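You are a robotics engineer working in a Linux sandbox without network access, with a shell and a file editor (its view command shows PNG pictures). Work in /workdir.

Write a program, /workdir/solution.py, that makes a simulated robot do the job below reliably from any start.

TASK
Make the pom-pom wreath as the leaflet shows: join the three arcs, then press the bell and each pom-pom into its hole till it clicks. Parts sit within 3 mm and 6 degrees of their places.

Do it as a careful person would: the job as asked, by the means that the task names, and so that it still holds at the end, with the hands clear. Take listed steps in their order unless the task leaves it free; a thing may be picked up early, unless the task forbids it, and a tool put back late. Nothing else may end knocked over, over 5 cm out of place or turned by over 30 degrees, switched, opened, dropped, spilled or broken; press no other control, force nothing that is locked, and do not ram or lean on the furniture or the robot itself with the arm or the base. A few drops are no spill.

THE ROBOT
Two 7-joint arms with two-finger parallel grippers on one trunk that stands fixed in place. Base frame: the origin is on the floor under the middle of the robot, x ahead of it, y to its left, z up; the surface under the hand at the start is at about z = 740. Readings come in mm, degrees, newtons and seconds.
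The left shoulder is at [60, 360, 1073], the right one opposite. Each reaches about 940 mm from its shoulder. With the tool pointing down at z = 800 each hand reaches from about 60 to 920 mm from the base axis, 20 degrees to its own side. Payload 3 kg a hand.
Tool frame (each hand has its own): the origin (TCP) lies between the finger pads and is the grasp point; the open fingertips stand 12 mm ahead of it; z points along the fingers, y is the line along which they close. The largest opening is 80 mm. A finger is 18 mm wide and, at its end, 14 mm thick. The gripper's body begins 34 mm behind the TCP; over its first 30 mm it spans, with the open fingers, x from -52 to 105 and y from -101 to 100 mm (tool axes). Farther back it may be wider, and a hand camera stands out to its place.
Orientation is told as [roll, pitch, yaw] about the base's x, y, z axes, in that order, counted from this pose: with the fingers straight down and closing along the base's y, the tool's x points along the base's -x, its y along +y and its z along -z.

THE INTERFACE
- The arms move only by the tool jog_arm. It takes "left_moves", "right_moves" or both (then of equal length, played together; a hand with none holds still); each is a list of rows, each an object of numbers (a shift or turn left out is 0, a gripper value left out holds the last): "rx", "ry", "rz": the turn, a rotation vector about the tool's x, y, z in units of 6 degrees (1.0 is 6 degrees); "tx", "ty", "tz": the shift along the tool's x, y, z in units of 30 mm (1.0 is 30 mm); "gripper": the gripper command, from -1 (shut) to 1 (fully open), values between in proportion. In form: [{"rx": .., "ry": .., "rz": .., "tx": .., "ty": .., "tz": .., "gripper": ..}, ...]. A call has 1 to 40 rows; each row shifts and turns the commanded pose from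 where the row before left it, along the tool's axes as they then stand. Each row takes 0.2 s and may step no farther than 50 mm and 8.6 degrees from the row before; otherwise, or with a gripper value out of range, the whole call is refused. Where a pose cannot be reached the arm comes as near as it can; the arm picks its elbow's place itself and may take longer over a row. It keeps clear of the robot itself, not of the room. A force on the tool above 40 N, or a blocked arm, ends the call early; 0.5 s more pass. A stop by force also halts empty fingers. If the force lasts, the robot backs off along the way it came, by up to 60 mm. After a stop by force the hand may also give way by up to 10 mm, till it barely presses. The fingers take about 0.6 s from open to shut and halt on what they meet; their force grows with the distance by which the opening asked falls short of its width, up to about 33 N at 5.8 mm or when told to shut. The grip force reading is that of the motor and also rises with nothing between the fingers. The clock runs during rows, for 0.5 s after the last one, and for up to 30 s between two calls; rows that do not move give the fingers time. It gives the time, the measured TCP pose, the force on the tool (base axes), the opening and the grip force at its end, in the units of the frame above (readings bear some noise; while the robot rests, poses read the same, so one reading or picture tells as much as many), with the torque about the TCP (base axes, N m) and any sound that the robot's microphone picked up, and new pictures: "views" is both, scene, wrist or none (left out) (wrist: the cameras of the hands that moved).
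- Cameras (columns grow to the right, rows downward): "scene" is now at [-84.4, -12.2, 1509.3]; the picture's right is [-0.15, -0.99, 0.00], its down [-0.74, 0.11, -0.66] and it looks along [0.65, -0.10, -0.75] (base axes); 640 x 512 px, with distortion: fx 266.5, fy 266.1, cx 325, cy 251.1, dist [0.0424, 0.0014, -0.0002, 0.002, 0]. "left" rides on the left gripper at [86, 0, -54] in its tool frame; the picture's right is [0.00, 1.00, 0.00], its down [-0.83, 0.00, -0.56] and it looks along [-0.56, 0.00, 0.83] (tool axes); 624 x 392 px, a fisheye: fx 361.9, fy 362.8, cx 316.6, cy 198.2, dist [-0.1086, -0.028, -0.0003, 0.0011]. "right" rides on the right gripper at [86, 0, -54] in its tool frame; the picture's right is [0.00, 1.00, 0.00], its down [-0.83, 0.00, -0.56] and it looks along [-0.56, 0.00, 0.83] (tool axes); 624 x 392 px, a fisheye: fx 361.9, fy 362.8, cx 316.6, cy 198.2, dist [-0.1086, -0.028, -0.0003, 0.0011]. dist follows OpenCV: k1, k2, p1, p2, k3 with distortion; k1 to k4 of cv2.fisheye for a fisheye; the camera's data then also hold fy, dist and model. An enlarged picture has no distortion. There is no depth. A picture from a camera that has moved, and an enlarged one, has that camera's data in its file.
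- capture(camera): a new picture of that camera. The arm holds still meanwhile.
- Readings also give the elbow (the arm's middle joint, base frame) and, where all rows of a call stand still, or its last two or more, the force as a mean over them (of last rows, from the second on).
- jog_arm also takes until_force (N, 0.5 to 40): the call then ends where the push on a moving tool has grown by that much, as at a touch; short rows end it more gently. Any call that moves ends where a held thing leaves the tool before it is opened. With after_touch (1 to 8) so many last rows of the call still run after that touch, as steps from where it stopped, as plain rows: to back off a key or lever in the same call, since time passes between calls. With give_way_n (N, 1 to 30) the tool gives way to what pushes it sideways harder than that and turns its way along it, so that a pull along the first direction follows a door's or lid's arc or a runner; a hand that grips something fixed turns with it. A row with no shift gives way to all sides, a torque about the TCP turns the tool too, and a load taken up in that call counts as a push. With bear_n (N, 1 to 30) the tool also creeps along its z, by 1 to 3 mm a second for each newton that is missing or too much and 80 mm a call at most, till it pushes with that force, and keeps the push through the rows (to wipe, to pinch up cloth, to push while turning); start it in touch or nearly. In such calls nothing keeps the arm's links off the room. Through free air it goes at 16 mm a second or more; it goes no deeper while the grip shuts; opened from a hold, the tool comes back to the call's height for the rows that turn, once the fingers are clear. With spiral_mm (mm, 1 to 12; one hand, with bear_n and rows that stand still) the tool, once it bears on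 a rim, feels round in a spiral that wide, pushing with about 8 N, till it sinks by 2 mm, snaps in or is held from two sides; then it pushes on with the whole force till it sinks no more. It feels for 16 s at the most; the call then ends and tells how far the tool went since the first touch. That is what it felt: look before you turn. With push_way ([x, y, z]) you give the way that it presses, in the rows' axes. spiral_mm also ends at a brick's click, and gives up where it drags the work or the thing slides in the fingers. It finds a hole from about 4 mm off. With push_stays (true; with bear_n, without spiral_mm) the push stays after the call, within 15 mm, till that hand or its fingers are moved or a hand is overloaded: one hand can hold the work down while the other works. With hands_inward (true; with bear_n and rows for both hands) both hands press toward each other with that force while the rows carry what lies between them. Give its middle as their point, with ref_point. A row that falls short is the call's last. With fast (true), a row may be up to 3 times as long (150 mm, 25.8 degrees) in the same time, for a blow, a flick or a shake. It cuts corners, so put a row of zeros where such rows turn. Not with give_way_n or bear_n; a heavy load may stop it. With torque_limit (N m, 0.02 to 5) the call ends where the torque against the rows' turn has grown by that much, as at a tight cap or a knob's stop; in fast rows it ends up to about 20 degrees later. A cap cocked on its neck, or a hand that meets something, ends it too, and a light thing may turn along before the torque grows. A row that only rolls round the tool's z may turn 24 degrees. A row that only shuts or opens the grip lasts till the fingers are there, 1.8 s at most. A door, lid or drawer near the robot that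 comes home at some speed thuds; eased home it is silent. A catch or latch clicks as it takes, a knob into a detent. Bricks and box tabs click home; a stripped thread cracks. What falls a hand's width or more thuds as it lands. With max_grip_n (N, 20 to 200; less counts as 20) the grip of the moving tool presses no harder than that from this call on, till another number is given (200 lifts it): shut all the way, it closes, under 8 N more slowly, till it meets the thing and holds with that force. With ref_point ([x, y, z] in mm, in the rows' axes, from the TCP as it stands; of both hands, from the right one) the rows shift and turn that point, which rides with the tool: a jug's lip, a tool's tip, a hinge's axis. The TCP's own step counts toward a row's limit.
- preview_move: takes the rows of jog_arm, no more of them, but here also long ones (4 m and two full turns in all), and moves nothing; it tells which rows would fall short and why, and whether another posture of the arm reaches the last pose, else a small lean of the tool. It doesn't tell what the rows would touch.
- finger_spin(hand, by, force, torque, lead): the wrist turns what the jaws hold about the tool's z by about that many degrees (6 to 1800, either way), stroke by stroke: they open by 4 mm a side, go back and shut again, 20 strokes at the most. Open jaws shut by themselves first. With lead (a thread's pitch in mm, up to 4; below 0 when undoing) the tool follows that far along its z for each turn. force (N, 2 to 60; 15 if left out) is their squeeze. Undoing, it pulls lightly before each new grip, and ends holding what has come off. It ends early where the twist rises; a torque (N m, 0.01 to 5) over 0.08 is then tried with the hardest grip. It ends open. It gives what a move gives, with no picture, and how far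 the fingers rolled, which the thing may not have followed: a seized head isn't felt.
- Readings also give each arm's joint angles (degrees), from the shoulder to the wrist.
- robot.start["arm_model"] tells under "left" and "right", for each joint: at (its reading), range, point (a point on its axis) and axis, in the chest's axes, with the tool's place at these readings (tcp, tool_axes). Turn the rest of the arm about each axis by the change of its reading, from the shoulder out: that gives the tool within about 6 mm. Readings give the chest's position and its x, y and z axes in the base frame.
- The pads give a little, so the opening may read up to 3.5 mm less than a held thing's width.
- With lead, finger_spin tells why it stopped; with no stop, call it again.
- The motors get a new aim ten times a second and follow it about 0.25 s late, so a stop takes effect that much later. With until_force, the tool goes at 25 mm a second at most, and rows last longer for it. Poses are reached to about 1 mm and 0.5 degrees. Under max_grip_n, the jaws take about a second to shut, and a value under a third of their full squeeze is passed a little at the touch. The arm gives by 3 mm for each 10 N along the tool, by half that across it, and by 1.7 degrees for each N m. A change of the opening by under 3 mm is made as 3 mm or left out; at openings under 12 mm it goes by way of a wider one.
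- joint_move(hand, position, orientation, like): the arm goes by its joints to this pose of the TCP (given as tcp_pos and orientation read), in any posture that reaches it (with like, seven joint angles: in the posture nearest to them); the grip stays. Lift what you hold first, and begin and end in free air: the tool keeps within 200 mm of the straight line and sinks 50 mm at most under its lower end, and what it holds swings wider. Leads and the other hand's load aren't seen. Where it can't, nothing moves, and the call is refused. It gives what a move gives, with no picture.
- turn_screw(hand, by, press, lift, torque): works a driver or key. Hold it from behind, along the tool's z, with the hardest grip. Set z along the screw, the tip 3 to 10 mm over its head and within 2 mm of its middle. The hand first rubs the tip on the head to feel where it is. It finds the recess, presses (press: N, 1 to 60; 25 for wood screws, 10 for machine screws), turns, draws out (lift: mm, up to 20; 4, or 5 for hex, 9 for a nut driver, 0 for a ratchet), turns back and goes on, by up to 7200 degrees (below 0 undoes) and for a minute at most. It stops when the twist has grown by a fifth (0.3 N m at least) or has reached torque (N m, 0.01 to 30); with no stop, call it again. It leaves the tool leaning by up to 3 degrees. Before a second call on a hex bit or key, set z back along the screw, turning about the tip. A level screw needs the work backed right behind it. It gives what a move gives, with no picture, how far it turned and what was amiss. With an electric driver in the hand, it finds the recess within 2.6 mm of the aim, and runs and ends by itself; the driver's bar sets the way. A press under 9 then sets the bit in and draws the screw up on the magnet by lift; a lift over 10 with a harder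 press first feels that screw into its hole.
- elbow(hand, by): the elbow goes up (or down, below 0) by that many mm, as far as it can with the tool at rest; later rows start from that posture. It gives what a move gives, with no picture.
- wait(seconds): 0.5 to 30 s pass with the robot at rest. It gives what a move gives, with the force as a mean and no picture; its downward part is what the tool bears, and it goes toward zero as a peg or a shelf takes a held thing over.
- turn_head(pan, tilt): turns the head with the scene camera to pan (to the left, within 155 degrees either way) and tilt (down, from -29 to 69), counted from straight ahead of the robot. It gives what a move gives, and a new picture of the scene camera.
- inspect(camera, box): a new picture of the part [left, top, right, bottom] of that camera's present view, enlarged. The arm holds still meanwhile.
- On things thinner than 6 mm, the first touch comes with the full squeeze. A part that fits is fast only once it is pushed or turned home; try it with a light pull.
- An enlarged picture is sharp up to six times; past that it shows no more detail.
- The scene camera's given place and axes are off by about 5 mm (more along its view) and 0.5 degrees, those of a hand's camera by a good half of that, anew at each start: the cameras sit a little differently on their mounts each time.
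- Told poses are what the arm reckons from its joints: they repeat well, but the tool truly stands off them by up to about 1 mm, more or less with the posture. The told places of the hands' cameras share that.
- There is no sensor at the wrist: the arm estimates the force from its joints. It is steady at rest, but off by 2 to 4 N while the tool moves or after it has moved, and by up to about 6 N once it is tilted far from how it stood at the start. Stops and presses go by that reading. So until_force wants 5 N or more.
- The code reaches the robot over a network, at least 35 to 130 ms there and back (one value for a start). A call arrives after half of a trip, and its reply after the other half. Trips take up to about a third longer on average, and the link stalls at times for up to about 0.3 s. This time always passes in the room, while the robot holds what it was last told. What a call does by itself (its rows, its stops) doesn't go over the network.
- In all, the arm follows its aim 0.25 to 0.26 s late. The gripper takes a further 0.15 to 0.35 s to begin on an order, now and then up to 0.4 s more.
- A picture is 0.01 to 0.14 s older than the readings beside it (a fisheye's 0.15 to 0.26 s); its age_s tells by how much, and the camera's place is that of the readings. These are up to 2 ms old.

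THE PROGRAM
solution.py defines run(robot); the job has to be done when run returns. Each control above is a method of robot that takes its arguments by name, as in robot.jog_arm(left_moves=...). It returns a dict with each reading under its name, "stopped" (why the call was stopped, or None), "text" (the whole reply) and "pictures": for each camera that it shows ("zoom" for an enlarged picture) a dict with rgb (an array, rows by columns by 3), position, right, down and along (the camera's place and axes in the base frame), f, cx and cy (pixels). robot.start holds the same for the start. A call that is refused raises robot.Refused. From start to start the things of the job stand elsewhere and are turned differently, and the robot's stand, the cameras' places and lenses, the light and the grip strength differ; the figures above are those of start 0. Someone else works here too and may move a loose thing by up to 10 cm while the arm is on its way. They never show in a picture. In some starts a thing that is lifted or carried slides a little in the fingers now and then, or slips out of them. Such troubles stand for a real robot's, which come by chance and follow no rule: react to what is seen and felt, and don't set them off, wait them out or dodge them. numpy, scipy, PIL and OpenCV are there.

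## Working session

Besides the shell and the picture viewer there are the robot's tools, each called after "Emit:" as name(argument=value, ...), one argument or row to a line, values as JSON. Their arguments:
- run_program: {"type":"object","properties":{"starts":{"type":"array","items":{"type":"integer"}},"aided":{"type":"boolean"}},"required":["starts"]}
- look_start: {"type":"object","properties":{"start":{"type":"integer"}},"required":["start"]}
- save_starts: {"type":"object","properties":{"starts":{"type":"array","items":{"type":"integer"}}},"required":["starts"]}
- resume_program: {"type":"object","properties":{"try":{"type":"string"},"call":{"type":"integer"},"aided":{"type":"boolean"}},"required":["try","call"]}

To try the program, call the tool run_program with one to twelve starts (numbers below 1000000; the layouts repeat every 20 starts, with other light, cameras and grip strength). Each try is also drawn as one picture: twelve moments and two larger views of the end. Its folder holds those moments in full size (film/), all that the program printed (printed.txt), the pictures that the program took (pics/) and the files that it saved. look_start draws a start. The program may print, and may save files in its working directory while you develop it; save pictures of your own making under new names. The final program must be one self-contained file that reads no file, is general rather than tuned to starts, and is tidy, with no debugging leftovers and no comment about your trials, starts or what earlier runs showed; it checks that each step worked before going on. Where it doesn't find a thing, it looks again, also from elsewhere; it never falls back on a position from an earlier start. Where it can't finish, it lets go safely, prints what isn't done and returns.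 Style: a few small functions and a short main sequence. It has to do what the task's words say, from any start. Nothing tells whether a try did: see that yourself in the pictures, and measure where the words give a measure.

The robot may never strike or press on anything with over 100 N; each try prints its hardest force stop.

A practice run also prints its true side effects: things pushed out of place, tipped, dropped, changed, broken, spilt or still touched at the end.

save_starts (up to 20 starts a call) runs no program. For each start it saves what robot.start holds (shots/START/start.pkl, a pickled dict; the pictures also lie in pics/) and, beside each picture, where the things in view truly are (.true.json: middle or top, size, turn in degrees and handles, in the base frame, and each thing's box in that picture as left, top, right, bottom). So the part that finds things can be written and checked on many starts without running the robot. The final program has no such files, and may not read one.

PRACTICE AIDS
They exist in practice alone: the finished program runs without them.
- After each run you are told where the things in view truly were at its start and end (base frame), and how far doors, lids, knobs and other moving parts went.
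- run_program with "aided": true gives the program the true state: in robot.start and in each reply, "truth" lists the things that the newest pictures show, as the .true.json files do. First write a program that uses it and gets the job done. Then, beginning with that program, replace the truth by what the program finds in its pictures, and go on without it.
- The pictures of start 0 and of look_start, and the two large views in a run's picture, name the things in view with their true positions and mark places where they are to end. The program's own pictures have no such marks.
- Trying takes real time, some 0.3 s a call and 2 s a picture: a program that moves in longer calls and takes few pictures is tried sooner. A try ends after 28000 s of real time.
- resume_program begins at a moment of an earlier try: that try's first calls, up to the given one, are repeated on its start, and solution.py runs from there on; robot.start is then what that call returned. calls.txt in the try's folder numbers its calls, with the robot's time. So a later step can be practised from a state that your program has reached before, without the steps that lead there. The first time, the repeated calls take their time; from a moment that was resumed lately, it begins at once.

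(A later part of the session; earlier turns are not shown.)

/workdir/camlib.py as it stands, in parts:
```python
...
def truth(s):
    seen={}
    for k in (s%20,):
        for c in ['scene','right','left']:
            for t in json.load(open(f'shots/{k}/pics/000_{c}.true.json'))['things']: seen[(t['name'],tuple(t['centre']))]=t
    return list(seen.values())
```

```bash
cd /workdir; cat dev.py; cat exp.py; cat t10.py; cat t11.py; cat mont.py; cat truth.py
```

```text
# offline helpers
import glob, json, time, pickle, sys
import camlib
from camlib import truth
for _f in sorted(glob.glob('s[1-7]_*.py')): exec(compile(open(_f).read(),_f,'exec'))
def show(im,name='a',s=1):
    im=np.asarray(im)
    if im.dtype==bool: im=im*255
    im=np.clip(im,0,255).astype(np.uint8)
    if s!=1: im=cv2.resize(im,None,fx=s,fy=s,interpolation=cv2.INTER_AREA)
    cv2.imwrite(f'v/{name}.png',im[...,::-1] if im.ndim==3 else im)
MOUNT=np.array([[0,1,0],[-0.8275,0,-0.5615],[-0.5615,0,0.8275]])
def toolpose(p):
    A=np.array([p['right'],p['down'],p['along']]); R=A.T@MOUNT
    return Pose(p['position']-R@np.array([86,0,-54.]),R)
def finger_corners(pose,width):
    out=[]
    for s in (1,-1):
        for (y0,y1),(z0,z1) in (((0,15),(-6,13)),((0,28),(-36,-2))):
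            out.append(pose.to_base(np.array([[x,s*(width/2+y),z] for x in (-13,13) for y in (y0-3,y1+3) for z in (z0,z1+3)])))
    return out
def load_survey(run,n=12):
    cams={h:Camera() for h in HANDS}
    return [View(p,cams[p['cam']],finger_corners(toolpose(p),2)) for p in camlib.survey(run)[:n]],cams
def true_balls(s):
    out=[]
    for t in truth(s):
        k=[k for k in RADIUS if k in t['name']]
        if k and ('pom' in t['name'] or 'bell' in t['name']):
            tl=np.radians(t['tilt']); d=heading(t['yaw'])*np.sin(tl)-UP*np.cos(tl)
            out.append(Ball(k[0],np.array(t['centre'])-6*d,d))
    return out
def true_arcs(s):
    out=[]
    for t in truth(s):
        if 'arc' in t['name']:
            h='hanger' in t['name']; a=t['yaw']+90
            out.append(Arc(at_height(np.array(t['centre'])-(79.25 if h else 69.75)*heading(a),ARC_TOP),a,1,h))
    return out
def true_blocks(s):
    return [(np.array(t['centre']),t['yaw']) for t in truth(s) if 'block' in t['name']]
COL={'bell':(220,180,0),'red':(220,0,0),'green':(0,130,0),'white':(255,255,255)}
def px(p,k=0.5): return np.rint(np.stack([(600-p[...,1])*k,(1000-p[...,0])*k],-1)).astype(np.int32)
def plot(s,k=0.5):
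    im=np.full((int(800*k),int(1200*k),3),150,np.uint8)
    for c,yaw in true_blocks(s):
        cv2.fillPoly(im,[px(c+np.array([60*a*heading(yaw)+92.5*b*heading(yaw+90) for a,b in((1,1),(1,-1),(-1,-1),(-1,1))]),k)],(160,120,60))
    for a in true_arcs(s):
        cv2.fillPoly(im,[px(a.outline(),k)],(230,190,130))
        if a.has_loop: cv2.fillPoly(im,[px(a.loop(),k)],(220,0,0))
    for b in true_balls(s):
        cv2.circle(im,tuple(px(b.at,k).tolist()),int(b.radius*k),COL[b.kind],-1); cv2.line(im,tuple(px(b.at,k).tolist()),tuple(px(b.at+32*b.peg,k).tolist()),(0,0,0),2)
    cv2.putText(im,str(s),(5,20),0,.7,(0,0,0),2)
    return im
def calibrated(s):
    V,cams=load_survey(f'010_start{s}')
    for h,(a,b,c) in pickle.load(open(f'v/cal{s}.pkl','rb')).items(): cams[h].shift,cams[h].twist,cams[h].grey=a,b,c
    return V
def draw_scene(sc):
    H=sc.heights(); im=np.dstack([np.clip(60+(H-TABLE)*3,0,255),np.clip(60+(H-TABLE)*1.5,0,255),np.clip(60+(H-TABLE)*.7,0,255)]).astype(np.uint8)
    c=lambda p:tuple(np.rint(to_cells(p)[::-1]).astype(int).tolist())
    for b in sc.balls:
        cv2.circle(im,c(b.at),6,COL[b.kind],-1)
        if b.peg is not None: cv2.line(im,c(b.at),c(b.at+32*b.peg),(0,255,255) if b.peg_is_sure else (0,0,255),1)
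    for a in sc.all_arcs():
        if a.has_loop: cv2.fillPoly(im,[np.rint(to_cells(a.loop())[:,::-1]).astype(np.int32)],(255,0,255))
    return im[::-1,::-1]
def ball_tile(view,b,half=40,step=0.6):
    P,ax=facing(view,b.at,half,step); rgb,_=view.sample(P); im=np.ascontiguousarray(np.clip(rgb,0,255).astype(np.uint8)); n=len(im)//2; D=np.linalg.norm(b.at-view.at)
    cv2.circle(im,(n*16,n*16),int(b.radius/step*16),(0,0,255),1,cv2.LINE_AA,4)
    if b.peg is not None:
        m=b.peg*(b.radius+12)@ax.T; m=m[:2]*D/(D+m[2])/step
        cv2.circle(im,(int(n+m[1]),int(n+m[0])),3,(0,255,0) if b.peg_is_sure else (255,0,255),-1)
        cv2.putText(im,'%d z%.0f %d'%(np.degrees(np.arcsin(b.peg[2])),b.at[2],np.max(b.evidence)),(2,12),0,.42,(255,255,0),1)
    return im
A=np.array
def arc_grip(frame,sense):
    return Pose(at_height(frame.to_base(X*88),754),tool_axes(bearing(frame.axes[:,0])+90*sense))
def compose(a,b): return Pose(a.to_base(b.at),a.axes@b.axes)
def inverse(a): return Pose(-a.at@a.axes,a.axes.T)
def fr(f): return f.at,Rotation.from_matrix(f.axes).as_euler('xyz',degrees=True)
def run(robot):
    rig=Rig(robot); h='right'
    rig.cameras['right']=Camera(A([-0.35,1.5,2.21]),A([0.04,-0.3,0.1]),A([1.01,1,.97]))
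    held=Pose(A([1,87.05,0.8]),Rotation.from_euler('xyz',[179.8,-.3,-90.06],degrees=True).as_matrix())
    p=rig.pose(h); p=Pose(at_height(p.at,753.8),p.axes); ring0=frame_of(Arc(A([633.3,-120,752]),13.1))
    rad,tan=heading(73.5),heading(163.5); sock=lambda q:q.to_base(held.to_base(88*heading(-60)))
    rig.move({h:[p.shifted(UP*20)]},step=5)
    for up,dx,dy in ((18,0,0),(18,25,0),(18,50,0),(18,50,25),(50,50,0),(50,80,0),(50,80,40),(90,80,40),(130,80,60)):
        rig.move({h:[p.shifted(UP*up+p.axes[:,0]*dx+p.axes[:,1]*dy)]}); v,=rig.look(h); out=[]
        for hs in (0.5,3):
            f,s1=fit_frame(v,compose(rig.pose(h),held),1,tilt_slack=1.0,height_slack=hs); hd=compose(inverse(rig.pose(h)),f)
            ring,s2=fit_frame(v,ring0,1,height_slack=hs); q=compose(Pose(ring.at,ring.axes@turn(UP*120)),inverse(hd)); e=sock(q)-sock(p)
            out.append('err %.1f %.1f %.1f yaw %.2f ringz %.1f'%(e@rad,e@tan,e[2],wrapped(bearing(q.axes[:,0])-bearing(p.axes[:,0])),ring.to_base(88*X)[2]))
        print(up,dx,dy,s1,s2,out)
import dev
from dev import *
ims=[]
for s in range(20,30):
    F=pickle.load(open(f'v/fuse{s}.pkl','rb')); dev.fuse=lambda v,z,l:F[int(z<750)]
    sc=Scene(); t0=time.time(); T=true_balls(s)
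    def spy(it,key):
        r=__builtins__.sorted(it,key=key)
        if r and isinstance(r[0][1],Ball):
            ok=[min(level_distance(b.at,t.at) for t in T if t.kind==b.kind)<16 for _,b in r]
            print('   worst true',[(round(float(x),2),b.kind) for (x,b),o in zip(r,ok) if o][-2:],'best false',[(round(float(x),2),b.kind,b.at[:2].astype(int).tolist()) for (x,b),o in zip(r,ok) if not o][:2])
        return r
    dev.sorted=spy
    map_table(None,sc); pickle.dump(sc,open(f'v/scene{s}.pkl','wb'))
    miss=[t.kind for t in T if min([level_distance(b.at,t.at) for b in sc.balls if b.kind==t.kind]+[99])>16]
    print(s,round(time.time()-t0,1),len(sc.blocks),[a.has_loop for a in sc.arcs],len(sc.balls),miss)
    ims.append(draw_scene(sc))
show(np.vstack([np.hstack(ims[i:i+2]) for i in range(0,10,2)]),s=0.6)
from dev import *
rows=[]
for s in map(int,sys.argv[1:]):
    V=calibrated(s); sc=pickle.load(open(f'v/scene{s}.pkl','rb')); t=time.time(); row=[]
    for k in RADIUS:
      for b in sc.likely(k):
        b=Ball(b.kind,b.at); study_ball(b,V,sc)
        v=min([v for v in V if v.sample(grid(b.at,30,15))[1].all()] or V,key=lambda v:np.linalg.norm(v.at-b.at)); row.append(ball_tile(v,b))
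    print(s,time.time()-t); rows.append(np.hstack(row+[row[0]*0]*(12-len(row))))
show(np.vstack(rows))
import cv2,numpy as np,sys,glob
# mont.py RUN ncols scale ids...
run=sorted(glob.glob(f'runs/{sys.argv[1]}*'))[0]; nc=int(sys.argv[2]); sc=float(sys.argv[3])
ims=[]
for i in sys.argv[4:]:
    f=sorted(glob.glob(f'{run}/pics/{int(i):03d}_*.png'))[0] if i.isdigit() else f'{run}/{i}'
    im=cv2.imread(f); im=cv2.resize(im,None,fx=sc,fy=sc,interpolation=cv2.INTER_AREA)
    cv2.putText(im,f.split('/')[-1][:-4],(3,14),0,0.45,(255,0,255),1); ims.append(im)
h=max(i.shape[0] for i in ims); w=max(i.shape[1] for i in ims)
ims=[cv2.copyMakeBorder(i,0,h-i.shape[0],0,w-i.shape[1],0) for i in ims]
while len(ims)%nc: ims.append(ims[0]*0)
cv2.imwrite('v/a.png',np.vstack([np.hstack(ims[i:i+nc]) for i in range(0,len(ims),nc)]))
import json,sys
for s in map(int,sys.argv[1:]):
    seen={}
    for c in ['scene','right','left']:
        for t in json.load(open(f'shots/{s}/pics/000_{c}.true.json'))['things']:
            seen[(t['name'],tuple(t['centre']))]=t
    print('start',s)
    for k in sorted(seen):
        t=seen[k]; print('  ',t['name'],t['centre'],t['size'],t['yaw'],t['tilt'],t['foot_top_z'],{a:b for a,b in t.items() if a not in('name','centre','size','yaw','tilt','foot_top_z','box')} or '')
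```

View /workdir/start0/pics/000_scene.png

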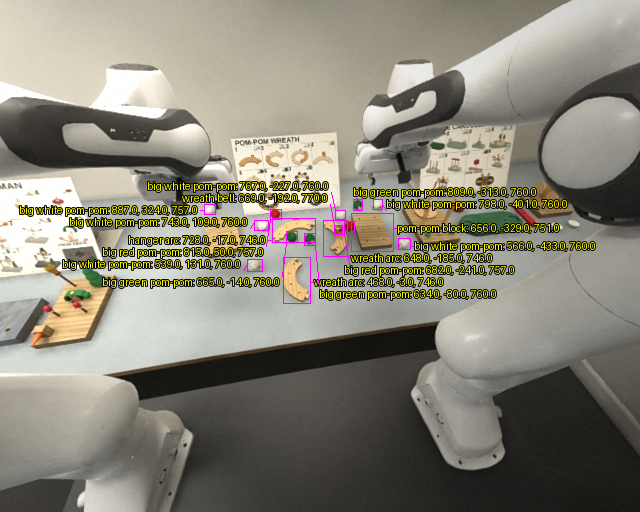

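```bash
cd /workdir && python3 t10.py 2>&1 | grep -v worst
```

```text
20 7.3 2 [True, False, False] 14 ['white']
21 6.7 2 [False, True, False] 13 []
22 6.9 2 [False, True, False] 14 []
23 6.8 2 [True, False, False] 14 []
24 6.7 2 [False, True, False] 14 []
25 6.8 2 [False, False, True] 12 []
26 6.9 2 [True, False, False] 13 []
27 6.8 2 [False, False, True] 13 []
28 7.2 2 [False, False, False] 13 []
29 6.8 2 [False, False, True] 14 []
```

View /workdir/v/a.png

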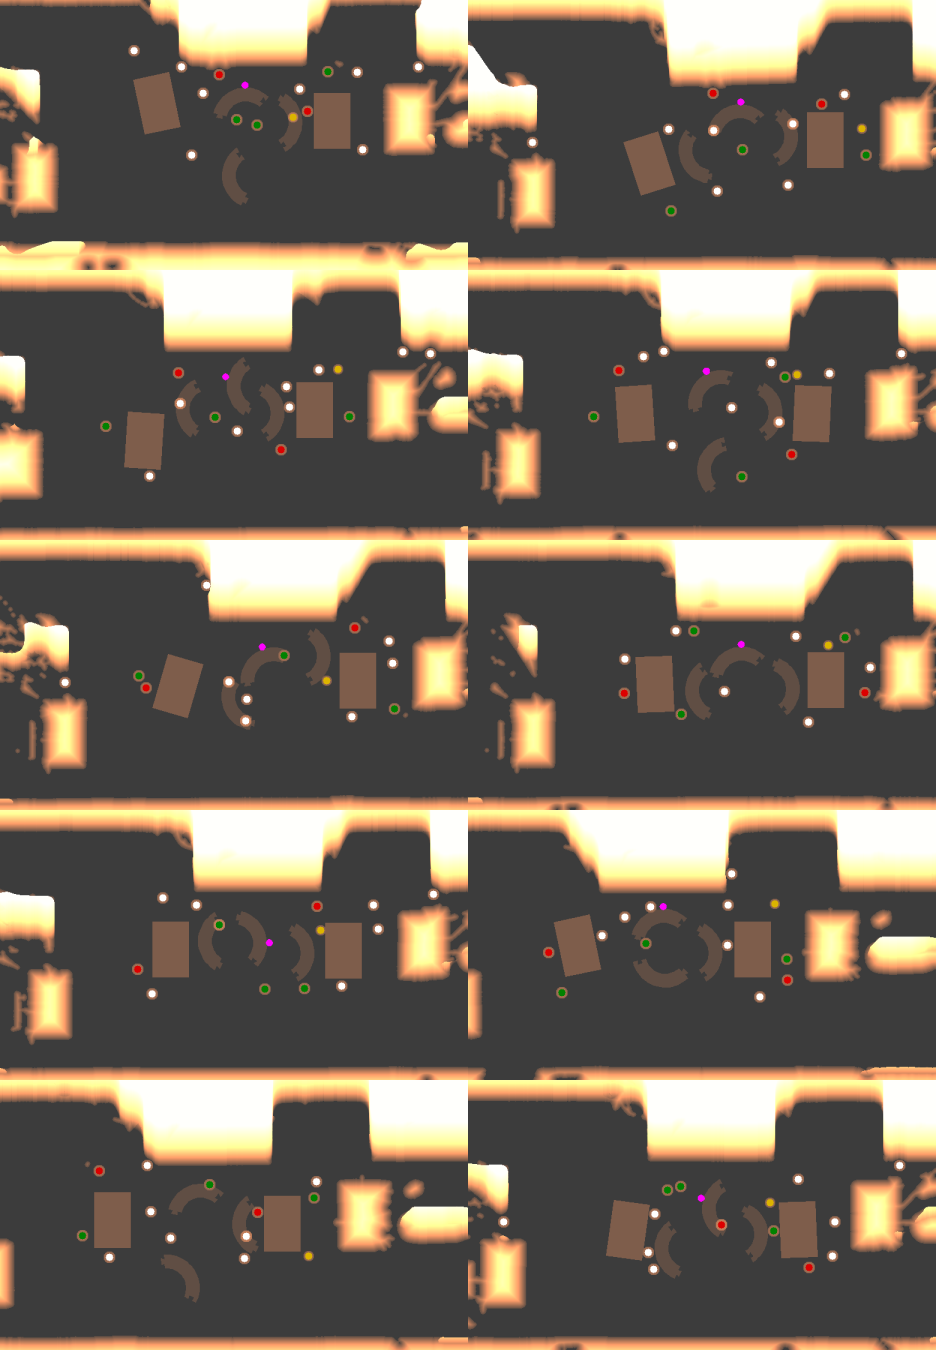

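```bash
cd /workdir && python3 - <<'E'
from dev import *
from collections import Counter
C=Counter(); B=[]
for s in range(20):
    for t in truth(s):
        if 'bell' in t['name']: B.append((round(t['tilt']),round(t['centre'][2])))
        elif 'pom-pom' in t['name'] and 'block' not in t['name']: C[(round(t['tilt']/3)*3,round(t['centre'][2]))]+=1
print(B); print(sorted(C.items()))
E
grep -n "bear_n\|until_force" runs/00[5-9]*/calls.txt | head -8 | cut -c1-200; sed -n 1,40p camlib.py | cut -c1-220
```

```text
[(90, 770), (90, 758), (90, 758), (180, 763), (90, 758), (118, 760), (64, 754), (90, 758), (90, 758), (64, 754), (90, 758), (90, 758), (90, 758), (90, 758), (63, 755), (90, 758), (64, 754), (117, 760), (90, 758), (90, 758)]
[((54, 757), 1), ((60, 757), 1), ((63, 757), 28), ((72, 758), 1), ((81, 760), 1), ((84, 759), 1), ((90, 759), 4), ((90, 760), 150), ((90, 772), 21), ((99, 761), 1), ((102, 761), 1), ((105, 772), 1), ((117, 762), 2), ((117, 763), 5), ((129, 764), 1), ((144, 765), 1)]
import numpy as np, cv2, json, glob
def load(f):
    c=json.load(open(f[:-4]+'.json')); c={k:(np.array(v,float) if isinstance(v,list) else v) for k,v in c.items()}
    c['rgb']=cv2.imread(f)[:,:,::-1].copy(); return c
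def pic(run,i):
    return load(sorted(glob.glob(f'runs/{run:03d}_*/pics/{i:03d}_*.png'))[0])
def axes(c): return np.array([c['right'],c['down'],c['along']])
def project(c,P):
    P=np.asarray(P,float); q=(P-c['position'])@axes(c).T
    x,y,z=q[...,0],q[...,1],q[...,2]; m=c.get('model'); k=c.get('dist')
    if m=='fisheye':
        r=np.hypot(x,y)+1e-9; t=np.arctan2(r,z); td=t*(1+k[0]*t**2+k[1]*t**4+k[2]*t**6+k[3]*t**8); a,b=x/r*td,y/r*td
    else:
        a,b=x/z,y/z
        if m=='radial':
            r2=a*a+b*b; s=1+k[0]*r2+k[1]*r2**2+k[4]*r2**3
            a,b=a*s+2*k[2]*a*b+k[3]*(r2+2*a*a),b*s+k[2]*(r2+2*b*b)+2*k[3]*a*b
    return np.stack([c['f']*a+c['cx'],c.get('fy',c['f'])*b+c['cy']],-1)
def rays(c,uv):
    uv=np.asarray(uv,float); sh=uv.shape[:-1]; K=np.array([[c['f'],0,c['cx']],[0,c.get('fy',c['f']),c['cy']],[0,0,1]]); u=uv.reshape(-1,1,2)
    m=c.get('model')
    n=cv2.fisheye.undistortPoints(u,K,np.array(c['dist'])) if m=='fisheye' else cv2.undistortPoints(u,K,np.array(c['dist']) if m else None)
    d=np.c_[n.reshape(-1,2),np.ones(len(n))]@axes(c); d/=np.linalg.norm(d,axis=1,keepdims=True)
    return d.reshape(*sh,3)
def onplane(c,uv,z):
    d=rays(c,uv); return c['position']+d*((z-c['position'][2])/d[...,2])[...,None]
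def ortho(c,ctr,z,half,res):
    n=int(2*half/res); g=(np.arange(n)-(n-1)/2)*res
    X,Y=np.meshgrid(ctr[0]+g,ctr[1]-g); uv=project(c,np.stack([X,Y,X*0+z],-1)).astype(np.float32)
    return cv2.remap(c['rgb'],uv[...,0],uv[...,1],cv2.INTER_LINEAR)
def survey(run):
    d=glob.glob(f'runs/{run}*')[0]
    return [dict(load(f),cam=f.split('_')[-1][:-4]) for f in sorted(glob.glob(d+'/pics/*.png')) if ('_left' in f or '_right' in f) and '/000_' not in f]
def truth(s):
    seen={}
    for k in (s%20,):
        for c in ['scene','right','left']:
            for t in json.load(open(f'shots/{k}/pics/000_{c}.true.json'))['things']: seen[(t['name'],tuple(t['centre']))]=t
    return list(seen.values())
```

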